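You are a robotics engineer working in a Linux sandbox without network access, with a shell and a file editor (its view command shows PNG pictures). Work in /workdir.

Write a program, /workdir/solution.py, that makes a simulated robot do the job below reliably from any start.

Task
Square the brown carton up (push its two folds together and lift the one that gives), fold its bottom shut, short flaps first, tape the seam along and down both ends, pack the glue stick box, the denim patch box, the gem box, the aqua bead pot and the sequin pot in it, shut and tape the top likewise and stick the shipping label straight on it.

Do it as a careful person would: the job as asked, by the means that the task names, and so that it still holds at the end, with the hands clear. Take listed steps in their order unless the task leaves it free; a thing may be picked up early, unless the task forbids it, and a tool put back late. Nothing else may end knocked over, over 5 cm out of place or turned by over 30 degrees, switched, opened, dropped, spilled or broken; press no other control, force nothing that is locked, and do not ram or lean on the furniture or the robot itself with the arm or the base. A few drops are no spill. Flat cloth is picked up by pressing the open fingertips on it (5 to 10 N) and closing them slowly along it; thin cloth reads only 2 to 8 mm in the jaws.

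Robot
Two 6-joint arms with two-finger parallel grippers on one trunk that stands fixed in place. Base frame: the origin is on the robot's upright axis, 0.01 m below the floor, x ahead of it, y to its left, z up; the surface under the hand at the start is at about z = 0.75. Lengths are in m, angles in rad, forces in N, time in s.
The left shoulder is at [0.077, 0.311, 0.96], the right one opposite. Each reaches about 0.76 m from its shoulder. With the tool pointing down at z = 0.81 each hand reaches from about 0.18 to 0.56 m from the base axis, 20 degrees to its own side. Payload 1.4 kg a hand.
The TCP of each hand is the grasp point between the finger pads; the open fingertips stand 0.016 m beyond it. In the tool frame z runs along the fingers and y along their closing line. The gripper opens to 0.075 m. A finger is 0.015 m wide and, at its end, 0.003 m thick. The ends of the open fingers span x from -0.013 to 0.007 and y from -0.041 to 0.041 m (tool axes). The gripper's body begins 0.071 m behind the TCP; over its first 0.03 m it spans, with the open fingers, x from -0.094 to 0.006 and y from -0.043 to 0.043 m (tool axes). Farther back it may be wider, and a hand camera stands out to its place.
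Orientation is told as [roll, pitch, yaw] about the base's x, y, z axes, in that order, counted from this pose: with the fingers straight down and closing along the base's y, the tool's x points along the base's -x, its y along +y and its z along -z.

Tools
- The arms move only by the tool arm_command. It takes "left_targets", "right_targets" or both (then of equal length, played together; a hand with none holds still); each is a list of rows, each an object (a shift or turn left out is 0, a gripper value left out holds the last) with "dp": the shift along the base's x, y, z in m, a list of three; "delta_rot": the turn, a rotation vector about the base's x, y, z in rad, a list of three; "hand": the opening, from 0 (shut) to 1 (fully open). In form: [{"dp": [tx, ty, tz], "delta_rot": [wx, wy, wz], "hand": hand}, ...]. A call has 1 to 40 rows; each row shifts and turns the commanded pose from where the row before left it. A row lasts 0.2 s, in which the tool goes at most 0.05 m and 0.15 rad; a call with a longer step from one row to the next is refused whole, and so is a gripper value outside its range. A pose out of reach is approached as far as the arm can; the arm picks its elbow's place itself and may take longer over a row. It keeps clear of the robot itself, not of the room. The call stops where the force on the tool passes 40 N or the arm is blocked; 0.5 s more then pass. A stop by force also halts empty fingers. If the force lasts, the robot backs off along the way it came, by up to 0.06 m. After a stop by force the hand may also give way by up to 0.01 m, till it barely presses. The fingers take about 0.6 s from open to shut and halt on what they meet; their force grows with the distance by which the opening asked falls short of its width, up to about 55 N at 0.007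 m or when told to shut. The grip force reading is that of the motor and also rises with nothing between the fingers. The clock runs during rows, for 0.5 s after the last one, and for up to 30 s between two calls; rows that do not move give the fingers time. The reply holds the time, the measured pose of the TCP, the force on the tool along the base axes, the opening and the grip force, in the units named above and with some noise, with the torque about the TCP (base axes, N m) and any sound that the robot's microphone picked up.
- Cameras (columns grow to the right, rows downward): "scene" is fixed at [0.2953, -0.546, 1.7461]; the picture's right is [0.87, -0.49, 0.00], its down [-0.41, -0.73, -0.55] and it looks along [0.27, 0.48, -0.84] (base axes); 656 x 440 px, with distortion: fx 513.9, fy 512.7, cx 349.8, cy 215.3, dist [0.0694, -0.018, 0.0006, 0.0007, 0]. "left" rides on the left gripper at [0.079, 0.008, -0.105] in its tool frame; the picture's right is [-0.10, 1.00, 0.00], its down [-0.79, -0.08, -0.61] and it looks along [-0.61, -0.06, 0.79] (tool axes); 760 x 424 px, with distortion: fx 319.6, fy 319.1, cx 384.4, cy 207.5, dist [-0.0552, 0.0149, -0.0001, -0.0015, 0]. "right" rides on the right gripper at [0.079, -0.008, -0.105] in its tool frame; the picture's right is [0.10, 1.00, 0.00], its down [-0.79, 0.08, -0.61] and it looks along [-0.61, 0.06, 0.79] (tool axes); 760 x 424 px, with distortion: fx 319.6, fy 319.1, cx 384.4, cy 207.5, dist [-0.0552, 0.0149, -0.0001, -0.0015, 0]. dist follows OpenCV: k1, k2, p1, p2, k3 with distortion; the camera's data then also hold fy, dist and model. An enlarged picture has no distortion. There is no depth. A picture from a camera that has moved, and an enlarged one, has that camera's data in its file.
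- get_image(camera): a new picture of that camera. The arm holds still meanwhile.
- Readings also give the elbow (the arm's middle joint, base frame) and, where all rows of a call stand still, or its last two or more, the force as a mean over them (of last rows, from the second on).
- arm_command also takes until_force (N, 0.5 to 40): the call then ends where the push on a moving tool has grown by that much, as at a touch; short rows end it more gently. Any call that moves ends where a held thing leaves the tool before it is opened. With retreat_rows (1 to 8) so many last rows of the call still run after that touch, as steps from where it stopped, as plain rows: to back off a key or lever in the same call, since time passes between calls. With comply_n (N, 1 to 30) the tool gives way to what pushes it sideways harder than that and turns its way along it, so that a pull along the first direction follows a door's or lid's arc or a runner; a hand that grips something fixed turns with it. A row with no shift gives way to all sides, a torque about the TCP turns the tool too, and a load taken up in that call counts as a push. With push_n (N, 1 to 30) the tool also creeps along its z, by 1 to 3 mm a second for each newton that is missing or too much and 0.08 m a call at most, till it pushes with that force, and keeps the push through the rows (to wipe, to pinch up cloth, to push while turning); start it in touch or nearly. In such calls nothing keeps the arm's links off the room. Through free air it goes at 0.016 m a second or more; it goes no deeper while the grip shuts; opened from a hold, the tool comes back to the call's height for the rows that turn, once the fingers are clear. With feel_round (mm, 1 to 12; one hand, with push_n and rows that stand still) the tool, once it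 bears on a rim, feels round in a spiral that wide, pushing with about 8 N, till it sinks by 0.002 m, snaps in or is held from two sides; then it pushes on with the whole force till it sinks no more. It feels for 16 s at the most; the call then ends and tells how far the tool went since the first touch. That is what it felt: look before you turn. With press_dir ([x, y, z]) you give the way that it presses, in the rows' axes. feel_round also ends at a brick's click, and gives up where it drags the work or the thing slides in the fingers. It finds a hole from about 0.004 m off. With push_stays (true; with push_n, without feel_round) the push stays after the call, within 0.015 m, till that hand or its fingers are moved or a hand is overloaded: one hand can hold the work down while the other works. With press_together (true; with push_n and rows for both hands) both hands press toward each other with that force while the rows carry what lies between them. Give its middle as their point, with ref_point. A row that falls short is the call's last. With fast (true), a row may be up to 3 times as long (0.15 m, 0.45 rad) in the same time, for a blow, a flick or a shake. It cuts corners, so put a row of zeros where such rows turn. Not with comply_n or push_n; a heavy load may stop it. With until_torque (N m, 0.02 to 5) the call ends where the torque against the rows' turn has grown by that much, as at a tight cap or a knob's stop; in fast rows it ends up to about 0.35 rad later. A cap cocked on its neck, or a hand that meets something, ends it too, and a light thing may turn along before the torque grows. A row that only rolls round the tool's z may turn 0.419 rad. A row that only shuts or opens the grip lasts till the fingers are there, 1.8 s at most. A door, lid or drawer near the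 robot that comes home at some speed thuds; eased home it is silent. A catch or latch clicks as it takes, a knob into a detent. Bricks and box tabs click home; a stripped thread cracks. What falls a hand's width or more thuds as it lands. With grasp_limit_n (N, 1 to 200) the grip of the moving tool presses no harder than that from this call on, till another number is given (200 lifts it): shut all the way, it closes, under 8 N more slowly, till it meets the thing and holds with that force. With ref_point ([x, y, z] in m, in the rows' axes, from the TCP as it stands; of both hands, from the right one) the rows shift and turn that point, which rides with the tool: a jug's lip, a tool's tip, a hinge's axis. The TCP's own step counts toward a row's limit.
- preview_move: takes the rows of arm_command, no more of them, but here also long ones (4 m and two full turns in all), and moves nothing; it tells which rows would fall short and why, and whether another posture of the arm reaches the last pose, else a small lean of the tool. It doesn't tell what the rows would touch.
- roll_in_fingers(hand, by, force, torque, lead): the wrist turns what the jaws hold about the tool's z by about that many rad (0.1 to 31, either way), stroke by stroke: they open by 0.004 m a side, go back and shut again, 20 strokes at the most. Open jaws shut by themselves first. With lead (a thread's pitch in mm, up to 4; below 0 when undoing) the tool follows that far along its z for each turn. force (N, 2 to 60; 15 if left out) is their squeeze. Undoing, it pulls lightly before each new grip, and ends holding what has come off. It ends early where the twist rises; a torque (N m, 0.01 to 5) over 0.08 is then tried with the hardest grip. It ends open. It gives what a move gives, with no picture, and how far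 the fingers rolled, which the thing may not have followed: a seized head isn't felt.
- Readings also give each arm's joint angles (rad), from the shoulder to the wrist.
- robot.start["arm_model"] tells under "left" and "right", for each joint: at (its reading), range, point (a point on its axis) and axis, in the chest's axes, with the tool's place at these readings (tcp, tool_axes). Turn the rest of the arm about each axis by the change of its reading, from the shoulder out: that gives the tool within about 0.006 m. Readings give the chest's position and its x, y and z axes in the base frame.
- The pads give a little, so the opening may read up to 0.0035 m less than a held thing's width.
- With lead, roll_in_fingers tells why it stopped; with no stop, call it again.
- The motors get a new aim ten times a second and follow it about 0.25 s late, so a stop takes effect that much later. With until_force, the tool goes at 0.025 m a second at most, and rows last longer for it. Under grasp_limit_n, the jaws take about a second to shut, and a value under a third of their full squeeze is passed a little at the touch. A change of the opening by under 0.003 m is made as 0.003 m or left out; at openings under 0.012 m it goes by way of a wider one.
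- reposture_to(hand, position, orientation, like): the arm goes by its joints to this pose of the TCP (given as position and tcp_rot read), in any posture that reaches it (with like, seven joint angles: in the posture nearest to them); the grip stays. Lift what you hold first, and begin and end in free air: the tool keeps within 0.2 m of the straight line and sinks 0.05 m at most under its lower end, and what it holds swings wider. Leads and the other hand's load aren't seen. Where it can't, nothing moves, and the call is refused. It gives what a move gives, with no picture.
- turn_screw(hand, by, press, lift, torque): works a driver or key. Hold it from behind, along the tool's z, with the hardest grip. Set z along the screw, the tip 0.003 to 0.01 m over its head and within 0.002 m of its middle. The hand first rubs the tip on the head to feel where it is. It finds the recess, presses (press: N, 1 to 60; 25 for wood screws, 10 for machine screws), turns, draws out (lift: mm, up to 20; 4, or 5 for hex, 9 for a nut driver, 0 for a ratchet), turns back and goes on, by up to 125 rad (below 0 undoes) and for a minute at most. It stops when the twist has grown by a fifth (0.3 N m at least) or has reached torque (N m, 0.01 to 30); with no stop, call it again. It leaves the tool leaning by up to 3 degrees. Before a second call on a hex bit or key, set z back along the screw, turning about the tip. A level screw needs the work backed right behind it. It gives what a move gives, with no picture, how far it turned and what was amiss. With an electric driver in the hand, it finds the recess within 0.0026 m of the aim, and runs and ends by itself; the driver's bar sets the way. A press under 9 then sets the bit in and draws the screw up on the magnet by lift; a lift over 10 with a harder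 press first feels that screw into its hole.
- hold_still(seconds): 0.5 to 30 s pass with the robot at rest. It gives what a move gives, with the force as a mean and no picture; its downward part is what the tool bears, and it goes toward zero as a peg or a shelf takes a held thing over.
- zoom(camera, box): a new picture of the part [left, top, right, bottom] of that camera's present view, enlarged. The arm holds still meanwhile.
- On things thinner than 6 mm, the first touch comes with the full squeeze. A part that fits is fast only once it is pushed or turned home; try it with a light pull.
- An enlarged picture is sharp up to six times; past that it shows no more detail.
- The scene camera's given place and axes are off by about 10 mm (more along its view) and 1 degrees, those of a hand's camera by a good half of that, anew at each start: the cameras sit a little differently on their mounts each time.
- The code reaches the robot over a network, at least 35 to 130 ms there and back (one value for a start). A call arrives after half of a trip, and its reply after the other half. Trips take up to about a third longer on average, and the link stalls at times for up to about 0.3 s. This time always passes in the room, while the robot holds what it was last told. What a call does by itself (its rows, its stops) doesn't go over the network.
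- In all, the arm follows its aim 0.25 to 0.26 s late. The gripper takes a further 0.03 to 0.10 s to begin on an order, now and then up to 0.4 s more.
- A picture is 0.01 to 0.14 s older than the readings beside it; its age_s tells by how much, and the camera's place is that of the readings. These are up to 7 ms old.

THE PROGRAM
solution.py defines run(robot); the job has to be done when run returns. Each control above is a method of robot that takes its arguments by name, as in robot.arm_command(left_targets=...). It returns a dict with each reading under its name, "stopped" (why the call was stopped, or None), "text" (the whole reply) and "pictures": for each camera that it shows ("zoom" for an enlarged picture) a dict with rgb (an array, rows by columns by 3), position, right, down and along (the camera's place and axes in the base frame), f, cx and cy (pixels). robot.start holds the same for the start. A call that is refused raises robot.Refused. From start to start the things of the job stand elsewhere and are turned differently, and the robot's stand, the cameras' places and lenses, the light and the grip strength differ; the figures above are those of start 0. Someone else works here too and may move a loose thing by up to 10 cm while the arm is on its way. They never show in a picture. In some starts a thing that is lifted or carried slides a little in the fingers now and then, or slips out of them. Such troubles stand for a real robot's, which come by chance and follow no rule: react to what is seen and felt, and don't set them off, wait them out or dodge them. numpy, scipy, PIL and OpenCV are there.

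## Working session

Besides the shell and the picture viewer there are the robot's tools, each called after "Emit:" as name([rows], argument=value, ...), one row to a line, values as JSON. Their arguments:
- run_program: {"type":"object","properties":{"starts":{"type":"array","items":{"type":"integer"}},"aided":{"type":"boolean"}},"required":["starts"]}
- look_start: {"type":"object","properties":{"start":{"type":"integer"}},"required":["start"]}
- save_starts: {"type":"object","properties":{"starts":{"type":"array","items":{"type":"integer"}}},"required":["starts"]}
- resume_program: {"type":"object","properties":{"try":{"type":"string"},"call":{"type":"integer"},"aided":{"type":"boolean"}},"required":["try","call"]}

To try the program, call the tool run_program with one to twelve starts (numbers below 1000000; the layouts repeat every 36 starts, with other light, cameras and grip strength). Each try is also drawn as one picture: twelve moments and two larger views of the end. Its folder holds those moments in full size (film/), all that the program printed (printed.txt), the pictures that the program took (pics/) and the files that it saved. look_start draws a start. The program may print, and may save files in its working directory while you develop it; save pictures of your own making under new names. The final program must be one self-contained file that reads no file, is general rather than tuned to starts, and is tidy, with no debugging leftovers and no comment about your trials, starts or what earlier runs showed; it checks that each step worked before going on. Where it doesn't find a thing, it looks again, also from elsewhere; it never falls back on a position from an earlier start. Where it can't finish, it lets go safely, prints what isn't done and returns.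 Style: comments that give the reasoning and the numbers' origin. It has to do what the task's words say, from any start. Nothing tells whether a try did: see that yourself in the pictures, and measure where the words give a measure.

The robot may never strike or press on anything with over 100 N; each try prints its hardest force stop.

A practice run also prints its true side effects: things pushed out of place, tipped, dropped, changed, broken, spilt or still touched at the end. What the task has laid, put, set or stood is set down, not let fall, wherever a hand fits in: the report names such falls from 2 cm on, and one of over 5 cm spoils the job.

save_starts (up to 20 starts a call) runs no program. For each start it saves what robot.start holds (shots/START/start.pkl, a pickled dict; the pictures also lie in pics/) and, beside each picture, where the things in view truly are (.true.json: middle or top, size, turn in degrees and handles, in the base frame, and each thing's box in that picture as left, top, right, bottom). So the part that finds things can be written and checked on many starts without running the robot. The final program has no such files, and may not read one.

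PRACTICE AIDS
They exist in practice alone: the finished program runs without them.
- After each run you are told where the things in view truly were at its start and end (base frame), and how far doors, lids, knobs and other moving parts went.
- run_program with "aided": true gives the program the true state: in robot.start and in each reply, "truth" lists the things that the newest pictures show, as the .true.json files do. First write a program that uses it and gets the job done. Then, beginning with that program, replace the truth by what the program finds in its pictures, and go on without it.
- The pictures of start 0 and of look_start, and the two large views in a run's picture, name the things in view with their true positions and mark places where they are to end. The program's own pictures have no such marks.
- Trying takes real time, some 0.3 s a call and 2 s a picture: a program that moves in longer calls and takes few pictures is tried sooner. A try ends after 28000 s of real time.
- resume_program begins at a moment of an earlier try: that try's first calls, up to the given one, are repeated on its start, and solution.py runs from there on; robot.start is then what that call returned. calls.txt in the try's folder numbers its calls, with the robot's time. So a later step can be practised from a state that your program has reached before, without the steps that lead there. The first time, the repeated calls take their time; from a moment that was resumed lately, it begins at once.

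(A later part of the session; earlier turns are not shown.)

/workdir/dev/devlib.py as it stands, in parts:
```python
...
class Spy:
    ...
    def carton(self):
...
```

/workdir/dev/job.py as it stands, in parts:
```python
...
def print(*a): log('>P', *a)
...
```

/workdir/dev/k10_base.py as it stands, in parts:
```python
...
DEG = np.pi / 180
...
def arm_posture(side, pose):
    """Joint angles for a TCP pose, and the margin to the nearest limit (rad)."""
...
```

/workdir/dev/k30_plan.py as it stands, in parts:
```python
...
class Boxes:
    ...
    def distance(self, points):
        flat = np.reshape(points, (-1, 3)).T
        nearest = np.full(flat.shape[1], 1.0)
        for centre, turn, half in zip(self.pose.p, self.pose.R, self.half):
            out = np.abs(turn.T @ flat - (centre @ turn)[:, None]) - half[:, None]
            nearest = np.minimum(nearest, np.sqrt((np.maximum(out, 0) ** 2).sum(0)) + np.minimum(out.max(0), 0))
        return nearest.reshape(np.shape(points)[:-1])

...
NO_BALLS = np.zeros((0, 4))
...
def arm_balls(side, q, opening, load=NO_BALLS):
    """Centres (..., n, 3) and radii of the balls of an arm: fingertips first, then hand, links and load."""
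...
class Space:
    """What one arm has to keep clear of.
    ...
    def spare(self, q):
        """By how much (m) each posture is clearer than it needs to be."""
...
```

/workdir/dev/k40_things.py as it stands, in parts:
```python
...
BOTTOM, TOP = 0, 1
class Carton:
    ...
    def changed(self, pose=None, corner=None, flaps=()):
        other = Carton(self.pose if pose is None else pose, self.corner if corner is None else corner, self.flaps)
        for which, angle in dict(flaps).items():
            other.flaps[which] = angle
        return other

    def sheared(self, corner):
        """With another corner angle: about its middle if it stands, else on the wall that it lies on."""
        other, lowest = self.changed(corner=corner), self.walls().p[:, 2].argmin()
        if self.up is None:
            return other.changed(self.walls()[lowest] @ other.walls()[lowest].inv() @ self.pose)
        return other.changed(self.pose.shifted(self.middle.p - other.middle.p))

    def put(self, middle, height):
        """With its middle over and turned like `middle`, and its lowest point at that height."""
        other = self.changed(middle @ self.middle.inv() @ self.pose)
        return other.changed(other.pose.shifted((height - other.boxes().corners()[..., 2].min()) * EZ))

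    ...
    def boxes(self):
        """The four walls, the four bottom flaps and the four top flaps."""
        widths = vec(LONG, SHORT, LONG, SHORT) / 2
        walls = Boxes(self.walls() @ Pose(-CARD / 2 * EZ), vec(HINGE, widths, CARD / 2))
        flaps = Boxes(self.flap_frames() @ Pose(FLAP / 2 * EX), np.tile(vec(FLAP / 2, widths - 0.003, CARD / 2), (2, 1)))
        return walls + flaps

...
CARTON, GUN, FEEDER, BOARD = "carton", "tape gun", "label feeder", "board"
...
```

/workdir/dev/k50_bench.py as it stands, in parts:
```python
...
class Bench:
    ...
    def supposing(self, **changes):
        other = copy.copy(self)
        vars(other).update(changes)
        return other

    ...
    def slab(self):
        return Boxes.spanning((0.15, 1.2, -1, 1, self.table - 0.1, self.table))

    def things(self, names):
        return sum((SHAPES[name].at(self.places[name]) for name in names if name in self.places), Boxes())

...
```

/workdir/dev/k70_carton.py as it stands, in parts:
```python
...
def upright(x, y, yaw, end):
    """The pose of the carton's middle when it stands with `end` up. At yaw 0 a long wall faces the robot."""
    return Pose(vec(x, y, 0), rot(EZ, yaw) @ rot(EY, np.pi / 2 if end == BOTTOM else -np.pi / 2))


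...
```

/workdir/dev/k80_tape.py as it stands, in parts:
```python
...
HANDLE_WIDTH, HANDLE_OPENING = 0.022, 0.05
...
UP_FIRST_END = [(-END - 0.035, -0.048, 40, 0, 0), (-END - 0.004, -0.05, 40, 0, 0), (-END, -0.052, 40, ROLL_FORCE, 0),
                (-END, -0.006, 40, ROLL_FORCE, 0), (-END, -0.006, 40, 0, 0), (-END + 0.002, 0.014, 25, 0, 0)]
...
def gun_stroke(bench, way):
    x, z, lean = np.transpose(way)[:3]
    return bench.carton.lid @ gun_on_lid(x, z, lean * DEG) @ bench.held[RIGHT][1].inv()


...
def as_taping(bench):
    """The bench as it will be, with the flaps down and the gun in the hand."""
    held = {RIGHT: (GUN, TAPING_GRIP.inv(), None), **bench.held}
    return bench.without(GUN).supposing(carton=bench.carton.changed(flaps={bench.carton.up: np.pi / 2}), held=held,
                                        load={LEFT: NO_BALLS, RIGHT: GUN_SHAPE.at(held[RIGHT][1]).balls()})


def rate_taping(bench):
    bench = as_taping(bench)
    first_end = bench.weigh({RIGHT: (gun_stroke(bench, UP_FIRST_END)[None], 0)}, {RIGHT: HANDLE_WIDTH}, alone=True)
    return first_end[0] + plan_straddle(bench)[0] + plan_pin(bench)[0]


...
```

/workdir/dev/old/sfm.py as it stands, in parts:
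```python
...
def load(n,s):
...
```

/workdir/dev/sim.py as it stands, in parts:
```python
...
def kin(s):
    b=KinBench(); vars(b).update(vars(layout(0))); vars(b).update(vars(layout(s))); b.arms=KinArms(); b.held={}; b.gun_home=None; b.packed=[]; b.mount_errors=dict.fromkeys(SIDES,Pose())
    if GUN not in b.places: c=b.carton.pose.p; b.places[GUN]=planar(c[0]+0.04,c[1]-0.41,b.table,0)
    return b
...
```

```bash
cd /workdir && cat dev/k65_find.py; cat dev/job.py; cat dev/J dev/L dev/S dev/F
```

```text
# ----------------------------------------------------------------------------
# Finding the things of the job
# ----------------------------------------------------------------------------
def look_of_box(name, colour):
    long, wide, high = ITEM_SIZES[name]
    return (convex(border(0.88 * long, 0.58 * wide, high)), WHITE, all_but(WHITE),
            [(border(long - 0.005, wide - 0.008, high), colour), (patch(0.8 * long, 0.4 * wide, high), WHITE)])


def look_of_pot(name, colour):
    radius, high = ITEM_SIZES[name][0] / 2, ITEM_SIZES[name][2]
    return (convex(ring(radius, (high - 0.008, high)), ring(radius - 0.002, (0, high))), colour | WHITE | DARK, CARDBOARD | TABLETOP,
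            [(patch(radius, radius, high), WHITE), (ring(radius / 2, 0.004), colour)])


# What each thing looks like: its telling parts, the colours inside and outside their outline, and a pattern to search for.
# From afar the glue stick box's thin yellow rim blurs into the board, so it is sought last.
LOOKS = {
    GUN: (convex(ring(0.037, 0.052), GUN_HANDLE.corners()[0]), RED, all_but(RED),
          [(ring(0.022, 0.052), RED), (ring(0.046, 0.052), CARDBOARD), (GUN_HANDLE.pose @ patch(0.11, 0.008, 0), RED)]),
    FEEDER: (convex(LABEL_ON_FEEDER @ LABEL_CORNERS), WHITE, DARK | TABLETOP | BLUE,
             [(LABEL_ON_FEEDER @ border(0.1, 0.062, 0), WHITE), (border(0.11, 0.11, 0.01), DARK | BLUE)]),
    BOARD: (BOARD_SHAPE.corners(), CARDBOARD, TABLETOP, [(border(0.28, 0.17, 0.004), BROWN), (border(0.32, 0.21, 0.004), TABLETOP)]),
    "aqua bead pot": look_of_pot("aqua bead pot", GREEN), "sequin pot": look_of_pot("sequin pot", PURPLE),
    "gem box": look_of_box("gem box", PINK | RED), "denim patch box": look_of_box("denim patch box", BLUE),
    "glue stick box": look_of_box("glue stick box", YELLOW | CARDBOARD)}
GOOD_FIT = 0.45


def locate(bench, name, views, near, reach=None):
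    """Note the place of a thing if the views show it: about at the pose `near`, or within `reach` of that point."""
    parts, inside, outside, pattern = LOOKS[name]
    others = bench.carton.boxes() + bench.things(set(bench.places) - {name, BOARD})
    for _ in range(3 if reach else 1):
        place = search(views, pattern, planar(*near[:2], bench.table + 0.004, 0), reach, np.arange(-180, 180, 10) * DEG, others) if reach else near
        foot = vec(*place.p[:2], bench.table)
        on_board = name in ITEM_SIZES and bench.things([BOARD]).distance(foot) < 0.001
        place, quality = fit_place(views, parts, Pose(foot + on_board * BOARD_HEIGHT * EZ, place.R), inside, outside, others)
        if quality > GOOD_FIT:
            bench.places[name] = place
            return True
        others += SHAPES[name].at(place)  # something that only looks like it
    return False


def locate_flat_carton(bench, views, height):
    """The same for the flat carton, which also tells the table's height if that is known only within `height`."""
    flat, long, wide = Carton(Pose((0, SHORT / 2, CARD))), 2 * (HINGE[0] + FLAP), LONG + SHORT
    pattern = [(patch(long - 0.03, wide - 0.03, 0.008), BROWN), (border(long + 0.03, wide + 0.03, 0), TABLETOP)]
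    others = bench.things(bench.places)
    place = search(views, pattern, Pose((0.5, 0, bench.table)), 0.5, np.arange(-90, 90, 5) * DEG, others)
    place, quality = fit_place(views, flat.boxes().corners(), place, CARDBOARD, TABLETOP, others, height)
    if quality > GOOD_FIT:
        bench.table, bench.carton = place.p[2], flat.changed(place @ flat.pose)
    return quality > GOOD_FIT


def map_table(bench, views, features):
    """The table's front edge, and boxes round all else that is on it."""
    known = bench.carton.boxes() + bench.things(bench.places)
    colours = [colours_beside(view, known) for view in views]
    cells = vec(np.arange(0.1, 0.9, 0.01)[:, None], np.arange(-0.8, 0.8, 0.01), bench.table)
    bare, covered = [agreement(views, colours, cells, wanted) for wanted in (TABLETOP, all_but(TABLETOP))]
    # The edge is the line behind which most of the bare table lies, and least else.
    edges = planar(*grid(np.arange(0.1, 0.4, 0.005), [0], [bench.table], np.arange(-15, 16) * DEG))
    bench.edge = max(edges, key=lambda edge: (bare - covered)[:35][(edge.inv() @ cells[:35])[..., 0] > 0].sum())
    taken = ndimage.binary_opening((bare < 0.1) & (covered > 0.3) & ((bench.edge.inv() @ cells)[..., 0] > 0.02), np.ones((3, 3)))
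    # Cloth lies up to 0.09 high. What is taller shows by its features.
    tall = features[(features[:, 2] > bench.table + 0.06) & (length(features - (0.6, 0, bench.table)) < 0.8) & (features[:, 0] > 0.4)]
    points = np.vstack([cells[taken] + 0.05 * EZ, tall[(length(tall[:, None] - tall) < 0.05).sum(1) > 4]])
    # What is white all along the table's end is a wall.
    white = cells[0, (agreement(views, colours, cells, WHITE | DARK)[25:55] > 0.6).mean(0) > 0.5, 1]
    walls = Boxes.spanning(*[(0, 1.2, *sorted((beyond[np.abs(beyond).argmin()], 2 * beyond[0])), 0, 2)
                             for beyond in (white[white > 0.55], white[white < -0.55]) if len(beyond) > 3])
    points = points[((known + walls).distance(points * (1, 1, 0) + bench.table * EZ) > 0.02) & (points[:, 0] < 0.9)]
    block = np.unique(np.floor((points[:, 1:] - (0, bench.table)) / 0.1), axis=0, return_inverse=True)[1].ravel()
    parts = [points[block == k] for k in np.unique(block)]
    bench.clutter = walls + Boxes.spanning(*[np.c_[part.min(0) - (0.005, 0.01, 0.05), part.max(0) + (0.02, 0.01, 0.04)]
                                             for part in parts if length(part[:, :2]).min() < 0.87])


def survey(bench):
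    views, features = calibrate(bench)
    bench.gains = {side: white_balance(views[SIDES.index(side)::2], bench.table) for side in SIDES}
    for view in views:
        name_colours(view, bench.gains[view.side])
    for turn in (15 * DEG, -15 * DEG, None):
        bench.places, missing = {}, CARTON
        if locate_flat_carton(bench, views, 0.02):
            missing = " and the ".join(name for name in LOOKS if not locate(bench, name, views, (0.5, 0), 0.7))
        if not missing:
            return map_table(bench, views, features)
        require(turn, f"the {missing} can't be seen")
        for q in SURVEY[1:7]:
            bench.travel({side: tool_pose(side, q + (turn, 0, 0, 0, 0, turn)) for side in SIDES})
            views += bench.views()


# Directions from which the hands look at something: first these, and if that isn't enough, the next.
VIEWPOINTS = [{side: vec(x, -MIRROR[side] * y, 1) for side in SIDES} for x, y in ((-0.5, 0.7), (-0.6, 0.15), (0, 1.2))]


def find(bench, name, near):
    """Look for a thing, first near a point and then all over the table."""
    views = []
    for eyes, reach in zip(VIEWPOINTS, (0.2, 0.4, 0.7)):
        sides = [side for side in SIDES if MIRROR[side] * near[1] < reach / 2]
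        views += bench.look(vec(*near[:2], bench.table), {side: eyes[side] for side in sides}, 0.36)
        if locate(bench, name, views, near, reach):
            return
    raise Failed(f"the {name} can't be seen")


def beside_carton(bench):
    """What may be mistaken for cardboard or hide it: the other things, the hands' loads and the wooden floor."""
    floor = Boxes.spanning((-0.5, 0, -1, 1, -0.01, 0)).at(bench.edge)
    loads = [SHAPES[name].at(bench.arms.pose(side) @ pose) for side, (name, pose, _) in bench.held.items()]
    return sum(loads, bench.things(bench.places) + floor)


def fit_carton(bench, views, guess):
    """The carton as the views show it, starting from a guess, and how well that fits."""
    def state(x):
        carton = guess.sheared(guess.corner + x[3])
        return Carton(carton.pose.turned(x[2] * EZ, guess.middle.p).shifted(vec(*x[:2], 0)), carton.corner, guess.flaps + free * x[4:].reshape(2, 4))

    # Flaps that are turned in keep the carton square. Those that it stands on and those that are taped stay as they are.
    shear = 0.3 if guess.flaps.max() < 30 * DEG else 0.03
    free = (guess.flaps != np.pi / 2) & np.array([[guess.up != TOP], [guess.up != BOTTOM]])
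    x, quality = fit_outline(views, lambda x: state(x).boxes().corners(), np.r_[0.03, 0.03, 0.25, shear, [0.15] * 8],
                             CARDBOARD, all_but(CARDBOARD), beside_carton(bench), (30, 20, 12, 7, 4, 4))
    return state(x), quality


def find_carton(bench, *other_guesses):
    """Look at the carton. If it isn't as expected, it may be as one of the other guesses, and shifted and turned."""
    views, guesses = [], (bench.carton, *other_guesses)
    for eyes in VIEWPOINTS:
        views += bench.look(bench.carton.middle.p, {side: eyes[side] for side in SIDES if side not in bench.held}, 0.42)
        fits = [fit_carton(bench, views, bench.carton)]
        for guess in guesses if fits[0][1] < 0.75 else ():
            foot = Pose(vec(*guess.middle.p[:2], bench.table))
            pattern = [(0.97 * (guess.boxes().balls(0.025)[:, :3] - foot.p), CARDBOARD)]
            place = search(views, pattern, foot, 0.35, np.arange(-90, 90, 10) * DEG)
            fits.append(fit_carton(bench, views, guess.changed(place @ foot.inv() @ guess.pose)))
        carton, quality = max(fits, key=lambda fit: fit[1])
        if quality > 0.6:
            bench.carton = carton
            return views
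    raise Failed("the carton can't be made out")


def has_moved(bench, name, sides):
    """Look from where the hands are whether a thing is still in its place, and find it again if not."""
    views = bench.views(*sides)
    if name == CARTON:
        before, (seen, quality) = bench.carton.middle, fit_carton(bench, views, bench.carton)
        if quality > 0.3 and (before.gap(seen.middle) < (0.012, 0.1)).all():
            return False
        find_carton(bench)
        return True
    before = bench.places[name]
    if not locate(bench, name, views, before):
        find(bench, name, before.p)
        return True
    return (before.gap(bench.places[name]) > (0.004, 0.06)).any()


def approach(bench, name, what, make_plans, opening):
    """Choose a plan and bring the hands to its start; anew if the thing has been moved by the time they are there."""
    for look_again in (True, True, False):
        plan, *details = bench.decide(what, make_plans())
        bench.travel({side: REST[side] for side in SIDES if side not in plan})
        bench.travel(step_of(plan, 0), opening if isinstance(opening, dict) else dict.fromkeys(plan, opening))
        if not (look_again and has_moved(bench, name, [side for side in plan if side not in bench.held])):
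            return plan, *details

# ---- whole job with vision checked against (and, with SUBST, mended by) the truth ----
SUBST = True; LAST = 12; FIRST = None
def print(*a): log('>P', *a)
def mm(v): return np.round(1000 * np.asarray(v)).astype(int)
def fresh(robot, n0):
    robot.seen = set().union(*[e['truth'] for e in VIEWLOG[n0:]]); return robot.seen
def truth_carton(b, n0, guess):
    r = b.robot
    if sum(k.startswith('brown carton') for k in fresh(r, n0)) < 4: return None
    t = true_carton(r, guess.changed(guess.pose.shifted(-b.off))); return t.changed(t.pose.shifted(b.off))
def differ(a, t):
    d, w, f = a.middle.p - t.middle.p, length(a.middle.turn_to(t.middle)) / DEG, (a.flaps - t.flaps) / DEG
    c = (a.corner - t.corner) / DEG
    return f"d{mm(d)} r{w:.0f} c{c:.0f} f{np.round(f[:, :].ravel()[np.abs(f).argmax()]):.0f}@{np.abs(f).argmax()}", length(d[:2]) > 0.012 or w > 6 or abs(c) > 8 or np.abs(f).max() > 14
def show(c):
    m = c.middle.p
    return f"({m[0]:.3f},{m[1]:.3f},{c.lid.yaw / DEG - 90:.0f}) up{c.up} c{c.corner / DEG:.0f} " + ' '.join(','.join(f'{a / DEG:.0f}' for a in e) for e in c.flaps)
_find_carton, _has_moved, _locate, _check_gun = find_carton, has_moved, locate, check_gun_in_hand
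def find_carton(b, *g):
    n0, exp, err, views = len(VIEWLOG), b.carton, None, []
    try: views = _find_carton(b, *g)
    except Failed as e: err = e
    t = truth_carton(b, n0, exp)
    EVENTS.append(dict(kind='carton', n=b.robot.n, views=(n0, len(VIEWLOG)), exp=plain(exp), guesses=plain(g), got=plain(b.carton), truth=plain(t), step=b.step, state=b.robot.state_fn()))
    if t is not None:
        text, bad = differ(b.carton, t)
        log(f'> #{b.robot.n} C', show(t), '| moved', differ(t, exp)[0], '| seen', text, 'BAD' * int(bad), err or '')
        if SUBST and (bad or err):
            t.flaps[(exp.flaps == np.pi / 2) & (np.abs(t.flaps - np.pi / 2) < 0.1)] = np.pi / 2
            if t.up is not None: t = t.put(Pose(t.middle.p, axes(t.pose.R[:, 2] * (1, 1, 0), EZ * t.pose.R[2, 0])), b.table)
            b.carton, err = t, None
    if err: raise err
    return views
def has_moved(b, name, sides):
    n0, exp = len(VIEWLOG), b.carton; st = b.robot.state_fn()
    out = _has_moved(b, name, sides)
    EVENTS.append(dict(kind='moved', name=name, n=b.robot.n, views=(n0, n0 + (len(sides) or 2)), out=out, step=b.step, state=st))
    if out: log(f'> #{b.robot.n} has_moved', name)
    return out
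def locate(b, name, views, near, reach=None):
    ok = _locate(b, name, views, near, reach)
    if hasattr(b, 'off') and b.robot.truth:
        t = true_place(b.robot, name).shifted(b.off); p = b.places.get(name, t); d = p.p - t.p
        w = 0 if 'pot' in name else wrap(p.yaw - t.yaw, np.pi if name in ITEM_SIZES else 2 * np.pi) / DEG
        log('>' if not ok or length(d) > 0.006 or abs(w) > 4 else '-', f'#{b.robot.n} locate', name, ok, mm(d), round(w))
    return ok
def check_gun_in_hand(b):
    was = b.held[RIGHT][1] if RIGHT in b.held else None; n0 = len(VIEWLOG); st = b.robot.state_fn()
    _check_gun(b); now = b.held[RIGHT][1]
    EVENTS.append(dict(kind='gun', n=b.robot.n, views=(n0, len(VIEWLOG)), step=b.step, state=st))
    s = ''
    if 'red tape gun' in fresh(b.robot, n0): s = 'handle err ' + str(mm(b.arms.pose(RIGHT) @ now @ (-0.129, -0.027, 0.029) - b.off - b.robot.truth['red tape gun']['handles'][0]))
    log(f'> #{b.robot.n} gun roller', mm(now @ ROLLER - was @ ROLLER), s)
def experiment(robot, A):
    b = DevBench(robot, A)
    for k, step in list(enumerate(JOB + [TIDYING]))[getattr(b, 'step', 0) if FIRST is None else FIRST:LAST + 1]:
        b.step = k; robot.states[robot.n] = robot.state_fn(); log(f'> STEP {k} #{robot.n} t={A.reply["t"]:.0f}')
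        ok = attempt(b, *step)
        if k == 0 and ok and robot.truth:
            robot.seen = set(robot.truth); d = {n: p.p - true_place(robot, n).p for n, p in b.places.items()}; d[CARTON] = b.carton.middle.p - true_carton(robot).middle.p
            b.off = vec(*np.median(list(d.values()), 0)[:2], d[CARTON][2])
            log('> off', mm(b.off), 'worst', max((mm(length((v - b.off)[:2])), n) for n, v in d.items()))
        if not ok: log('> GAVE UP', k); break
    else: b.step = LAST + 1; log(f'> END #{robot.n} t={A.reply["t"]:.0f}')
    if LAST == 12 and ok: back_off(b)
#!/bin/bash
# J "python settings" start [run call]
cd /workdir; echo "$1" > dev/set.py; python3 dev/build.py job.py,set.py $2 $3 $4 && python3 dev/names.py
#!/bin/bash
# show logs of newest run(s) + montage of the last (or S=start)
cd /workdir; n=$(ls runs | tail -1 | cut -c1-3); for d in $(ls -d runs/${n}_start${S:-*}); do echo $d; cut -c1-${W:-330} $d/log.txt | grep -E "${G:-.}" | tail -${N:-60} | sed -E "s/ arm_ t=[0-9.]+//; s/ +/ /g; s/\[ /[/g; s/ (bb|fb|lb|rb)=90//g; s/ t90//; s/ W=90\.[0-9]//"; done; python3 dev/mont.py $(basename $d) "${1:-}" ${2:-3} ${3:-520}
#!/bin/bash
# S first,last layouts...   (two processes)
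export OMP_NUM_THREADS=1 OPENBLAS_NUM_THREADS=1; r=$1; shift
echo "$@" | tr ' ' '\n' | xargs -P2 -n1 python3 /workdir/dev/sim.py $r 2>&1 | tee /tmp/sim.txt | sort -n -s
#!/bin/bash
# only the flagged words of a sim output
awk '{s=$1; f=0; for(i=2;i<=NF;i++){ if($i=="FAILED")f=1; if(f||$i~/!/||$i~/^\(/) s=s" "$i}; print s}' ${1:-/tmp/sim.txt} | sed 's/0\./\./g; s/|//g' | sort -n
```

```bash
cd /workdir && cat dev/sim.py; ls dev; cat dev/build.py
```

```text
# kinematic dry run of the whole job over layouts: sim.py first,last layouts...
exec(open('/workdir/dev/vw.py').read())
import traceback
class KinArms(Arms):
    def __init__(s):
        s.aim=dict(REST); s.width=dict.fromkeys(SIDES,0.); s.push={k:np.zeros(6) for k in SIDES}; s.point={}; s.burden={}; s.t=0; s.worst=9; s.reply={}
    def play(s,paths,widths=None,push=None,**o):
        s.width.update(widths or {})
        for k,p in paths.items(): s.aim[k]=p[len(p)-1]; s.worst=min(s.worst,min(margin(k,x) for x in p))
        s.t+=0.6+0.2*max(map(len,paths.values()))
    def pose(s,k): return s.aim[k]
    def opening(s,k): return max(s.width[k],0.016)
    def force(s,k): return ZERO
class KinBench(Bench):
    def __init__(s): pass
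    def wait(s,t): s.arms.t+=t
    def views(s,*k): s.arms.t+=2*len(k); return []
    def decide(s,what,plans):
        sc=min(p[0] for p in plans)
        if not what.startswith('look') or sc>6: OUT.append(f"{'-'.join(w[:5] for w in what.split() if w not in('the','a','carton'))}:{sc:.1f}"+'!'*int(sc>4))
        return Bench.decide(s,what,plans)
def require(c,t):
    if ('room' in t or 'brought' in t) and not c: raise Failed(t)
def find_carton(b,*a): return []
def has_moved(*a): return False
def find(b,name,near): b.places[name]=Pose(vec(*(b.arms.aim[LEFT]@TIP)[:2],b.places[name].p[2]),b.places[name].R)
def check_gun_in_hand(b): pass
def fit_place(v,parts,near,*a,**k): return near,1
def fit_outline(v,m,spread,*a,**k): return np.zeros(len(spread)),1
exec(open('/workdir/dev/stubs.py').read())
def kin(s):
    b=KinBench(); vars(b).update(vars(layout(0))); vars(b).update(vars(layout(s))); b.arms=KinArms(); b.held={}; b.gun_home=None; b.packed=[]; b.mount_errors=dict.fromkeys(SIDES,Pose())
    if GUN not in b.places: c=b.carton.pose.p; b.places[GUN]=planar(c[0]+0.04,c[1]-0.41,b.table,0)
    return b
if __name__=='__main__':
  a,z=map(int,sys.argv[1].split(','))
  for s in map(int,sys.argv[2:]):
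    b=kin(s); OUT=[]; t=time.time()
    try:
        for k,(what,step) in list(enumerate(JOB+[TIDYING]))[1:z+1]:
            if k==a: OUT=[]
            step(b); m=b.carton.middle.p
            OUT.append(f'({m[0]:.2f},{m[1]:.2f},{b.carton.lid.yaw/DEG-90:.0f})'*(k in(3,4,7,9))+f'm{b.arms.worst:.2f}!'*int(b.arms.worst<0.02)+'|'); b.arms.worst=9
    except Failed as e: OUT.append(f'FAILED {e}')
    print(s,' '.join(OUT),f'T{b.arms.t:.0f} cpu{time.time()-t:.0f}',flush=True)
B
F
J
L
P
S
a.py
build.py
cal
devlib.py
dry.py
e1.py
ed.py
job.py
k10_base.py
k20_arms.py
k30_plan.py
k40_things.py
k45_calib.py
k50_bench.py
k60_eyes.py
k65_find.py
k70_carton.py
k75_flaps.py
k80_tape.py
k85_pack.py
k90_label.py
k95_main.py
m.png
mont.py
names.py
off.py
old
set.py
sim.py
stubs.py
util.py
vw.py
import sys,glob,pickle,json,os
exp=sys.argv[1]
src=''.join(open(f).read() for f in sorted(glob.glob('/workdir/dev/k[0-9]*.py')))
res=None;n=0;sc=None
START=int(sys.argv[2]); KNOWN={}
for f in glob.glob(f'/workdir/shots/{START%36}/pics/*.true.json'):
    d=json.load(open(f))
    for t in (d if isinstance(d,list) else d.get('things',d)): KNOWN[t['name']]=t
for f in glob.glob(f'/workdir/runs/019_start{START}/hist.pkl'):
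    for h in pickle.load(open(f,'rb')):
        for t in h.get('truth') or []: KNOWN[t['name']]=t
TABLE=KNOWN['glue stick box']['foot_top_z'][0]-0.008
if len(sys.argv)>3:
    d=glob.glob(f'/workdir/runs/{int(sys.argv[3]):03d}_start{START}*')[0]; n=int(sys.argv[4])
    H=[h for h in pickle.load(open(d+'/hist.pkl','rb')) if h['n']<=n]
    truth={}
    for h in H:
        for t in h.get('truth') or []: truth[t['name']]=t
    rep=[h for h in H if 'left_position' in h][-1]
    st=pickle.load(open(d+'/states.pkl','rb')).get(n)
    res=pickle.dumps({**{k:H[-1][k] for k in ('aim','sent','going','trim','push','wanted','offset','width','point','burden','root') if k in H[-1]},'reply':rep,'truth':truth,'state':st})
    s=int(os.path.basename(d).split('start')[1].split('_')[0])
    f=d+'/pics/000_scene.json'
    sc=json.load(open(f if os.path.exists(f) else f'/workdir/shots/{s}/pics/000_scene.json'))
    print('resume',os.path.basename(d),n)
src+=f"\nRESUME={res!r}\nRESUME_N={n}\nSCENE0={sc!r}\nSTART={START}\nKNOWN={KNOWN!r}\nTABLE={TABLE}\n"+open('/workdir/dev/devlib.py').read()+'\n'+''.join(open('/workdir/dev/'+e).read() for e in exp.split(','))
open('/workdir/solution.py','w').write(src)
compile(src,'solution.py','exec')
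```

```bash
cd /workdir && cat > /tmp/t1.py <<'E'
__name__='x'; exec(open('/workdir/dev/sim.py').read())
b=kin(2); OUT=[]
b.carton=b.carton.sheared(np.pi/2)
for end in (BOTTOM,TOP):
  for site in [(0.46,-0.02,42),(0.44,-0.02,42),(0.46,-0.06,35),(0.46,-0.10,28),(0.48,-0.02,42),(0.46,0.02,49)]:
    c=b.carton.changed(flaps={BOTTOM:np.pi/2}) if end==TOP else b.carton
    bb=as_taping(b.supposing(carton=c.put(upright(site[0],site[1],site[2]*DEG,end),b.table)))
    st=gun_stroke(bb,UP_FIRST_END); q,room=arm_posture(RIGHT,st)
    sp=Space(RIGHT,bb.clutter+bb.things(bb.places),bb.slab()+bb.carton.boxes(),NO_BALLS,HANDLE_WIDTH,bb.load[RIGHT])
    print(end,site,np.round(room,2),np.round(sp.spare(q)*1000), np.round(q[0]/DEG), round(rate_taping(bb),1))
E
python3 /tmp/t1.py
```

```text
0 (0.46, -0.02, 42) [0.64 0.68 0.69 0.69 0.69 0.76] [22. 22. 22. 22. 22. 23.] [ -9.  47.  82. -39.  39.  40.] 0.3
0 (0.44, -0.02, 42) [0.64 0.68 0.68 0.68 0.68 0.76] [21. 21. 22. 22. 22. 25.] [-10.  43.  89. -42.  38.  40.] 0.3
0 (0.46, -0.06, 35) [0.65 0.69 0.69 0.69 0.69 0.77] [19. 20. 20. 21. 21. 26.] [-16.  40.  94. -44.  39.  40.] 0.4
0 (0.46, -0.1, 28) [0.65 0.64 0.63 0.7  0.7  0.78] [18. 20. 20. 22. 22. 28.] [-23.  35. 103. -48.  39.  40.] 0.4
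0 (0.48, -0.02, 42) [0.65 0.69 0.69 0.69 0.69 0.76] [23. 22. 22. 22. 22. 22.] [ -9.  51.  74. -35.  39.  40.] 0.4
0 (0.46, 0.02, 49) [0.63 0.67 0.67 0.67 0.67 0.74] [26. 24. 24. 23. 23. 22.] [ -3.  56.  65. -31.  38.  40.] 0.3
1 (0.46, -0.02, 42) [0.64 0.56 0.54 0.66 0.66 0.76] [-45. -46. -46.  -3.  -3.  22.] [ -9.  57.  84. -51.  39.  40.] 40.1
1 (0.44, -0.02, 42) [0.58 0.5  0.48 0.61 0.61 0.71] [-44. -28. -26.  -2.  -2.  23.] [-10.  53.  92. -55.  38.  40.] 40.1
1 (0.46, -0.06, 35) [0.53 0.46 0.44 0.57 0.57 0.69] [-37. -24. -25.  -3.  -3.  23.] [-16.  51.  96. -57.  39.  40.] 40.2
1 (0.46, -0.1, 28) [0.45 0.38 0.36 0.5  0.5  0.64] [ 3.  3.  2. 13. 13. 24.] [-23.  47. 105. -62.  39.  40.] 0.3
1 (0.48, -0.02, 42) [0.65 0.62 0.61 0.69 0.69 0.76] [-45. -46. -48.  -3.  -3.  22.] [ -9.  61.  76. -47.  39.  40.] 40.1
1 (0.46, 0.02, 49) [0.63 0.67 0.67 0.67 0.67 0.74] [-31. -14. -15.   8.   8.  22.] [ -3.  65.  68. -43.  38.  40.] 34.0
```

```bash
cd /workdir && cat > /tmp/t1.py <<'E'
__name__='x'; exec(open('/workdir/dev/sim.py').read())
b=kin(2); OUT=[]
b.carton=b.carton.sheared(np.pi/2)
print({k:np.round([*p.p[:2],p.yaw/DEG],2) for k,p in b.places.items()})
site=(0.46,-0.02,42); end=TOP
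c=b.carton.changed(flaps={BOTTOM:np.pi/2})
bb=as_taping(b.supposing(carton=c.put(upright(site[0],site[1],site[2]*DEG,end),b.table)))
for lean in (40,30,20,10):
  st=gun_stroke(bb,[(x,z,min(l,lean),0,0) for x,z,l,*_ in UP_FIRST_END]); q,room=arm_posture(RIGHT,st)
  cen,rad=arm_balls(RIGHT,q,HANDLE_WIDTH,bb.load[RIGHT])
  for nm,bx in dict(feeder=bb.things([FEEDER]),slab=bb.slab(),clutter=bb.clutter).items():
    d=bx.distance(cen)-rad; print(lean,nm,np.round(d.min(1)*1000),d.argmin(1),len(rad)-len(bb.load[RIGHT]))
for s in range(0,36,3):
    b=kin(s); print(s,np.round([*b.places[FEEDER].p[:2],b.places[FEEDER].yaw/DEG],2),np.round([*b.places[BOARD].p[:2],b.places[BOARD].yaw/DEG],2),np.round(b.edge.p[0],2))
E
python3 /tmp/t1.py
```

```text
{'tape gun': array([ 0.48, -0.31,  2.37]), 'label feeder': array([ 0.69, -0.24,  2.83]), 'board': array([  0.51,   0.36, 174.75]), 'aqua bead pot': array([  0.62,   0.31, 169.67]), 'sequin pot': array([  0.63,   0.4 , 170.3 ]), 'gem box': array([  0.55,   0.36, -95.93]), 'denim patch box': array([  0.47,   0.37, -95.36]), 'glue stick box': array([  0.39,   0.37, -95.25])}
40 feeder [-33. -34. -34.   9.   9.  56.] [58 70 70 58 58 58] 44
40 slab [25. 23. 21. 67. 67. 94.] [78 78 78 78 78 78] 44
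40 clutter [ 73.  86.  88.  88.  88. 110.] [64 64 64 64 64 64] 44
30 feeder [-15. -17. -19.  27.  27.  56.] [58 58 58 58 58 58] 44
30 slab [29. 27. 25. 71. 71. 94.] [78 78 78 78 78 78] 44
30 clutter [ 76.  90.  93.  95.  95. 110.] [64 64 64 64 64 64] 44
20 feeder [ 2.  0. -1. 44. 44. 62.] [58 58 58 58 58 79] 44
20 slab [34. 32. 30. 76. 76. 96.] [78 78 78 78 78 78] 44
20 clutter [ 81.  99. 101. 110. 110. 115.] [64 64 64 64 64 70] 44
10 feeder [15. 17. 16. 54. 54. 65.] [78 58 58 79 79 79] 44
10 slab [ 39.  37.  35.  81.  81. 101.] [78 78 78 78 78 78] 44
10 clutter [ 93. 112. 114. 120. 120. 127.] [64 64 64 70 70 70] 44
0 [ 0.71 -0.41  0.35] [   0.52    0.2  -179.39] 0.32
3 [ 0.61 -0.39 -0.54] [  0.51   0.17 169.31] 0.23
6 [ 0.74 -0.39 -1.03] [   0.49    0.22 -177.27] 0.3
9 [  0.58  -0.31 -12.89] [   0.56    0.3  -177.31] 0.19
12 [ 0.66 -0.33  7.  ] [ 0.44  0.25 10.  ] 0.26
15 [ 0.63 -0.21  3.  ] [0.35 0.34 2.  ] 0.21
18 [ 0.75 -0.36  0.  ] [  0.5    0.25 -11.  ] 0.28
21 [ 0.66 -0.41  3.  ] [0.47 0.16 2.  ] 0.23
24 [ 0.72 -0.37  0.  ] [  0.51   0.26 173.  ] 0.26
27 [ 0.61 -0.4  -1.  ] [   0.4    0.2 -178. ] 0.23
30 [  0.58  -0.38 -12.  ] [ 0.38  0.22 -1.  ] 0.15
33 [ 0.68 -0.31 15.  ] [0.57 0.28 2.  ] 0.22
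```

```bash
cd /workdir && time dev/S 1,12 2 12 28 18 
```

```text
2 park-tape-gun:0.0 take-tape-gun:0.0 | squar-up:1.9 | slide:1.4 carry:2.7 carry:0.4 fold-short-flaps:0.1 fold-short-flaps:0.3 (0.44,-0.00,0)| carry:0.3 fold-long-flap:0.3 shut-long-flap:0.1 shut-long-flap:0.3 (0.46,-0.02,42)| take-tape-gun:0.0 tape-seam:0.3 | turn-over:2.0 | carry:0.9 bend-flaps-out:0.0 pack-glue-stick-box:0.3 pack-gem-box:0.5 pack-denim-patch-box:1.1 pack-aqua-bead-pot:1.5 pack-sequi-pot:2.8 (0.42,-0.00,21)| carry:0.1 fold-short-flaps:0.8 | fold-long-flap:0.3 shut-long-flap:0.1 shut-long-flap:0.4 (0.46,-0.10,28)| take-tape-gun:0.0 tape-seam:0.2 | stick-label-on:1.5 press-label-on:0.1 press-label-on:0.6 press-label-on:0.6 | take-tape-gun:0.0 | T1030 cpu53
12 park-tape-gun:0.0 take-tape-gun:0.0 | squar-up:1.9 | slide:1.2 carry:3.7 carry:0.4 fold-short-flaps:0.2 fold-short-flaps:0.3 (0.44,-0.02,0)| carry:0.3 fold-long-flap:0.3 shut-long-flap:0.1 shut-long-flap:0.3 (0.46,-0.02,42)| take-tape-gun:0.0 tape-seam:0.3 | turn-over:2.6 | carry:1.9 bend-flaps-out:0.1 pack-glue-stick-box:0.3 pack-gem-box:0.5 pack-sequi-pot:1.0 pack-denim-patch-box:1.1 pack-aqua-bead-pot:1.5 (0.42,-0.02,21)| carry:0.1 fold-short-flaps:1.1 | fold-long-flap:0.3 shut-long-flap:0.2 shut-long-flap:0.2 (0.46,-0.02,42)| take-tape-gun:0.0 tape-seam:0.1 | stick-label-on:0.9 press-label-on:0.1 press-label-on:0.5 press-label-on:0.5 | take-tape-gun:0.0 | T1044 cpu44
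18 park-tape-gun:0.0 take-tape-gun:0.0 | squar-up:2.0 | slide:1.7 carry:5.0! carry:0.4 fold-short-flaps:0.2 fold-short-flaps:0.3 (0.44,-0.02,0)| carry:0.3 fold-long-flap:0.3 shut-long-flap:0.1 shut-long-flap:0.3 (0.46,-0.02,42)| take-tape-gun:0.0 tape-seam:0.3 | turn-over:3.5 | carry:3.2 bend-flaps-out:0.1 pack-gem-box:0.5 pack-sequi-pot:0.5 pack-denim-patch-box:1.1 pack-glue-stick-box:1.4 pack-aqua-bead-pot:1.5 (0.42,-0.02,21)| carry:0.1 fold-short-flaps:1.1 | fold-long-flap:0.3 shut-long-flap:0.2 shut-long-flap:0.2 (0.46,-0.02,42)| take-tape-gun:0.0 tape-seam:0.1 | stick-label-on:0.8 press-label-on:0.1 press-label-on:0.5 press-label-on:0.5 | take-tape-gun:0.0 | T1042 cpu44
28 park-tape-gun:0.0 take-tape-gun:0.0 | squar-up:2.1 | slide:1.6 carry:2.1 carry:0.4 fold-short-flaps:0.1 fold-short-flaps:0.3 (0.44,-0.00,0)| carry:0.4 fold-long-flap:0.3 shut-long-flap:0.1 shut-long-flap:0.3 (0.46,-0.02,42)| take-tape-gun:0.0 tape-seam:0.4 | turn-over:1.6 | carry:0.3 bend-flaps-out:0.3 pack-sequi-pot:0.3 pack-gem-box:0.5 pack-denim-patch-box:0.7 pack-aqua-bead-pot:1.0 pack-glue-stick-box:1.4 (0.42,-0.00,42)| carry:0.1 fold-short-flaps:0.8 | fold-long-flap:0.3 shut-long-flap:0.1 shut-long-flap:0.4 (0.46,-0.10,28)| take-tape-gun:0.0 tape-seam:0.4 | stick-label-on:1.5 press-label-on:0.2 press-label-on:0.6 press-label-on:0.6 | take-tape-gun:0.0 | T1032 cpu44
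real	1m37.762s
user	3m1.578s
sys	0m2.691s
```

```bash
cd /workdir && cat dev/devlib.py && dev/J "LAST=12" 0 && timeout 300 python3 dev/dry.py 2 2>&1 | tail -3; (nohup dev/S 1,12 $(seq 0 35) > /tmp/simall.txt 2>&1 &)
```

```text
# ---- dev harness ----
import pickle, time, json, traceback
np.set_printoptions(precision=3, suppress=True, linewidth=220)
CACHED = False; EVENTS = []; VIEWLOG = []; TAG = ['']
_print = print
_LOG = open('log.txt', 'w')
def log(*a):
    _print(*a, file=_LOG); _LOG.flush()
_SKIP = ('left_', 'right_', 'chest', 't:', 'left joints allow', 'right joints allow', 'taken', 'stops so far')
class Spy:
    saved = None
    def __init__(self, robot, n0=0):
        self._r = robot; self.start = robot.start; self.Refused = robot.Refused; self.n = n0
        self._c = None; self.wall = 2; self.truth = {}; self.arms = None; self.hist = []; self.seen = set(); self.state_fn = None; self.states = {}
        self._note(robot.start)
    def _note(self, r):
        self.seen = set()
        for t in r.get('truth') or []:
            self.truth[t['name']] = t; self.seen.add(t['name'])
    @property
    def table(self): return np.mean([self.truth[k]['foot_top_z'][0] for k in ('order board', 'label feeder') if k in self.truth] or [TABLE])
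    def carton(self):
        T = self.truth
        s = ''
        if 'brown carton' in self.seen:
            c = T['brown carton']; s = f"C{c['centre']} y{c['yaw']:.0f} t{c['tilt']}"
        elif 'brown carton inside' in self.seen:
            c = T['brown carton inside']; s = f"I{c['top']} y{c['yaw']:.0f}"
        wall = None
        for k in sorted(self.seen):
            if 'now' in T[k]:
                if k.endswith('wall'): wall = 180 - T[k]['now'] if 'back' in k else T[k]['now']
                elif abs(T[k]['now']) > 2.9: s += ' ' + ''.join(w[0] for w in k.split()[2:4]) + f"={T[k]['now']:.0f}"
        if wall is not None: s += f' W={wall:.1f}'; self.wall = wall
        return s
    def __getattr__(self, name):
        f = getattr(self._r, name)
        def g(**k):
            if self.state_fn and name == 'hold_still': self.states[self.n] = self.state_fn()
            r = f(**k); self.n += 1; self._note(r)
            rec = {a: b for a, b in r.items() if a != 'pictures'}; rec['n'] = self.n; rec['call'] = name
            if self.arms:
                rec['aim'] = {s: (p.p, p.R) for s, p in self.arms.aim.items()}; rec['sent'] = {s: (p.p, p.R) for s, p in self.arms.sent.items()}
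                rec['push'] = dict(self.arms.push); rec['wanted'] = dict(self.arms.wanted); rec['going'] = dict(self.arms.going); rec['trim'] = dict(self.arms.trim); rec['offset'] = dict(JOINT_ZERO); rec['width'] = dict(self.arms.width); rec['point'] = dict(self.arms.point); rec['burden'] = dict(self.arms.burden); rec['root'] = dict(ROOT_SHIFT)
            self.hist.append(rec)
            s = f"#{self.n} {name[:4]}"
            if name in ('get_image', 'zoom'):
                c = self.carton()
                if c == self._c or not c: return r
                s += ' ' + k['camera'] + ' ' + c; self._c = c
            if 'left_position' in r:
                s += f" t={r['t']}"
                for side in SIDES:
                    if side + '_targets' in k or k.get('hand') == side or name == 'hold_still':
                        P = read_pose(r, side)
                        if self.arms:
                            keep = self.arms.reply; self.arms.reply = r; P = self.arms.pose(side); self.arms.reply = keep
                        s += f" | {side[0].upper()}{P.p}"
                        if self.arms:
                            A = self.arms.aim[side]
                            s += f" e{np.round((P.p - A.p) * 1000).astype(int)} r{np.round(rotvec(P.R @ A.R.T) / DEG).astype(int)}"
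                        s += f" F{np.round(r.get(side + '_mean force', r[side + '_ft_force'])).astype(int)} w{r[side + '_gripper_width'] * 1000:.1f}"
                c = self.carton()
                if c != getattr(self, '_c', None): s += ' ' + c
                self._c = c
            ex = [l for l in r['text'].split('\n') if not l.startswith(_SKIP) and 'times; it has' not in l]
            if ex: s += '  !! ' + ' / '.join(ex)
            log(s)
            return r
        return g
    def save(self):
        if self.state_fn: self.states[self.n] = self.state_fn()
        pickle.dump(self.hist, open('hist.pkl', 'wb')); pickle.dump(self.states, open('states.pkl', 'wb')); pickle.dump(VIEWLOG, open('views.pkl', 'wb')); pickle.dump(EVENTS, open('events.pkl', 'wb'))

def true_flat(robot):
    """frame: x toward top flaps, y to left; origin at left fold, on the table"""
    c = robot.truth['brown carton inside']
    return planar(*c['top'][:2], robot.table, (c['yaw'] + 90) * DEG) @ Pose((0.0448, 0.12, 0))
WALLN = ('front', 'right', 'back', 'left')
def true_carton(robot, guess=None):
    T = robot.truth
    if guess is None: guess = Carton(true_flat(robot) @ Pose((0, -0.12, CARD)))
    def make(x): return Carton(Pose(guess.pose.p + x[:3], rot(x[3:6]) @ guess.pose.R), guess.corner + x[6], flaps)
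    flaps = guess.flaps.copy()
    for e, en in enumerate(('bottom', 'top')):
        for w, wn in enumerate(WALLN):
            if f'brown carton {wn} {en} flap' in robot.seen: flaps[e, w] = T[f'brown carton {wn} {en} flap']['now'] * DEG
    names = ['brown carton'] + [f'brown carton {w} wall' for w in WALLN[1:]] + [f'brown carton {w} {e} flap' for e in ('bottom', 'top') for w in WALLN]
    def f(x):
        c = make(x); p = c.boxes().pose.p
        r = [p[i] - T[n]['centre'] for i, n in enumerate(names) if n in robot.seen]
        if 'brown carton inside' in robot.seen: r.append(c.pose @ (-0.0448, 0, 0.085) - T['brown carton inside']['top'])
        return np.r_[np.ravel(r), x * 0.002]
    o = least_squares(f, np.zeros(7))
    if np.abs(o.fun).max() > 0.003: log('true_carton residual', np.abs(o.fun).max())
    return make(o.x)
def true_gun(robot):
    t = robot.truth['red tape gun']
    return planar(*t['handles'][0][:2], robot.table, t['yaw'] * DEG) @ Pose((0.129, 0.027, 0))
OFFSETS = {28: {'left': [1.51, 0.02, 0.05, -2.63, 1.3, -3.61], 'right': [-0.57, 0.18, 0.1, -0.55, 1.24, 2.26]}, 35: {'left': [-0.66, 0.1, 0.13, 3.26, 0.83, 0.87], 'right': [-0.1, -0.04, 0.42, 0.59, -3.59, -0.52]}}
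def peek(robot, at, size=0.3):
    """zoom the scene camera on a place"""
    c = SCENE0 or robot.start['pictures']['scene']
    d = np.asarray(at) - c['position']; z = d @ c['along']
    u, v = c['cx'] + c['f'] * (d @ c['right']) / z, c['cy'] + c['f'] * (d @ c['down']) / z
    h = c['f'] * size / z
    return robot.zoom(camera='scene', box=[int(max(0, u - h)), int(max(0, v - h * .67)), int(min(656, u + h)), int(min(440, v + h * .67))])

def run(robot):
    t0 = time.time()
    spy = Spy(robot, RESUME_N)
    arms = Arms(spy) if 'left_position' in spy.start else None
    if RESUME:
        h = pickle.loads(RESUME)
        spy.start = {**h['reply'], **spy.start}
        spy.truth = {**h['truth'], **spy.truth}; ROOT_SHIFT.update(h.get('root', {})); JOINT_ZERO.update(h['offset'])
        arms = Arms(spy)
        arms.aim = {s: Pose(*a) for s, a in h['aim'].items()}
        arms.sent = {s: Pose(*a) for s, a in h['sent'].items()}; arms.going = h['going']; arms.push = h['push']; arms.wanted = h['wanted']; arms.trim = h['trim']; arms.width = h['width']; arms.point = h.get('point', arms.point); arms.burden = h.get('burden', arms.burden)
        if h['reply'].get('stopped'): [arms.resync(s) for s in SIDES]
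        spy.saved = h.get('state')
    spy.arms = arms
    try:
        experiment(spy, arms)
    except Exception:
        log(traceback.format_exc()); _print([l.strip()[:150] for l in traceback.format_exc().split('\n') if l.strip() and '^^' not in l and 'File' not in l][2:][-4:])
    spy.save()
    log('real time', round(time.time() - t0))

def describe(R):
    return f"z{np.round(R[:,2],2)} cam{np.round(R[:,0],2)}"
CAM = {LEFT: (vec(0.079, 0.008, -0.105), axes(vec(-0.61, -0.06, 0.79), vec(-0.1, 1, 0))), RIGHT: (vec(0.079, -0.008, -0.105), axes(vec(-0.61, 0.06, 0.79), vec(0.1, 1, 0)))}
def hand_peek(robot, A, side, at, size=0.08):
    d = (A.pose(side) @ Pose(*CAM[side])).inv() @ at
    u, v, h = 380 + 320 * d[0] / d[2], 212 + 320 * d[1] / d[2], 320 * size / abs(d[2])
    u, v = np.clip(u, 20, 740), np.clip(v, 20, 404)
    return robot.zoom(camera=side, box=[int(max(0, u - h)), int(max(0, v - h * .56)), int(min(760, u + h)), int(min(424, v + h * .56))])

ISDRY = 'DRY' in globals()
def plain(o):
    if type(o).__name__ in ('Pose', 'Boxes', 'Carton', 'Mount', 'Lens'): return ('OBJ', type(o).__name__, plain(vars(o)))
    if isinstance(o, dict): return {k: plain(v) for k, v in o.items()}
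    if isinstance(o, (list, tuple)): return type(o)(plain(v) for v in o)
    if isinstance(o, np.ndarray): return np.array(o)
    return o
def unplain(o):
    if isinstance(o, tuple) and len(o) == 3 and isinstance(o[0], str) and o[0] == 'OBJ':
        x = object.__new__(globals()[o[1]]); vars(x).update(unplain(o[2])); return x
    if isinstance(o, dict): return {k: unplain(v) for k, v in o.items()}
    if isinstance(o, (list, tuple)): return type(o)(unplain(v) for v in o)
    return o
def true_place(robot, name):
    T = robot.truth; z = robot.table
    if name == GUN: return true_gun(robot)
    if name == FEEDER: t = T['shipping label']; return planar(*t['centre'][:2], z, (t['yaw'] + 90) * DEG) @ Pose((0.027, 0, 0))
    if name == BOARD:
        if 'order board' in T: t = T['order board']; return planar(*t['centre'][:2], z, (t['yaw'] + 90) * DEG)
        return planar(*np.mean([KNOWN[n]['centre'][:2] for n in ('denim patch box', 'gem box') if n in KNOWN], 0), z, (KNOWN['glue stick box']['yaw'] + 90) * DEG)
    t = T[name]; return planar(*t['centre'][:2], t['foot_top_z'][0], t['yaw'] * DEG)
class DevBench(Bench):
    def __init__(self, robot, arms):
        if getattr(robot, 'saved', None): self.robot = robot; vars(self).update(unplain(robot.saved))
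        else: Bench.__init__(self, robot)
        self.arms = arms
        robot.state_fn = lambda: plain({k: v for k, v in vars(self).items() if k not in ('robot', 'arms', 'eyes')})
    def view(self, side):
        v = Bench.view(self, side); r = self.robot
        VIEWLOG.append(dict(n=r.n, tag=TAG[0], side=side, q=v.joints[side], pose=plain(v.pose), truth={k: r.truth[k] for k in r.seen}, opening={s: self.arms.opening(s) for s in SIDES}, other=self.arms.joints(OTHER[side])))
        return v
    def take_truth(self):
            robot = self.robot
            self.table = robot.table
            self.places = {n: true_place(robot, n) for n in SHAPES if n in robot.truth or n in (FEEDER, BOARD) or (n == GUN and 'red tape gun' in robot.truth)}
            x = robot.truth['shipping label']['centre'][0]
            self.clutter = Boxes.spanning((x + 0.04, x + 0.3, -0.2, 0.3, self.table, self.table + 0.27))
            robot.seen = set(robot.truth); self.carton = true_carton(robot)
    def decide(self, what, plans):
        sc = min(float(p[0]) for p in plans)
        if not what.startswith('look') or sc > 6: log('>' if sc > 3 else '-', what, round(sc, 1))
        plan = Bench.decide(self, what, plans)
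        if not what.startswith('look'):
            for side, s in (plan if isinstance(plan, dict) else plan[0]).items(): log('-    ', side, 'margin', margin(side, s).min().round(2), describe(s.R[0]), '->', describe(s.R[-1]))
        return plan
    def see_carton(self, size=0.28):
        if ISDRY: return
        peek(self.robot, self.carton.middle.p, size)
        was = self.carton; self.carton = true_carton(self.robot, was); d = was.middle.inv() @ self.carton.middle
        log('  carton', self.carton.middle.p, 'moved', np.round(1000 * (self.carton.middle.p - was.middle.p)), np.round(was.middle.turn_to(self.carton.middle) / DEG), 'corner', round(self.carton.corner / DEG, 1), np.round(self.carton.flaps / DEG).astype(int).tolist())
def standing(x, y, yaw, up):
    """middle pose; yaw = heading of the long side's normal"""
    return Pose((x, y, 0), rot(EZ, yaw) @ rot(EY, np.pi / 2 if up == BOTTOM else -np.pi / 2))
>P While finding the things: the carton can't be seen.
> GAVE UP 0
dry calls 414 worst margin (np.float64(0.009), 375, 'right', array([ 0.258, -0.053,  1.143]))
```

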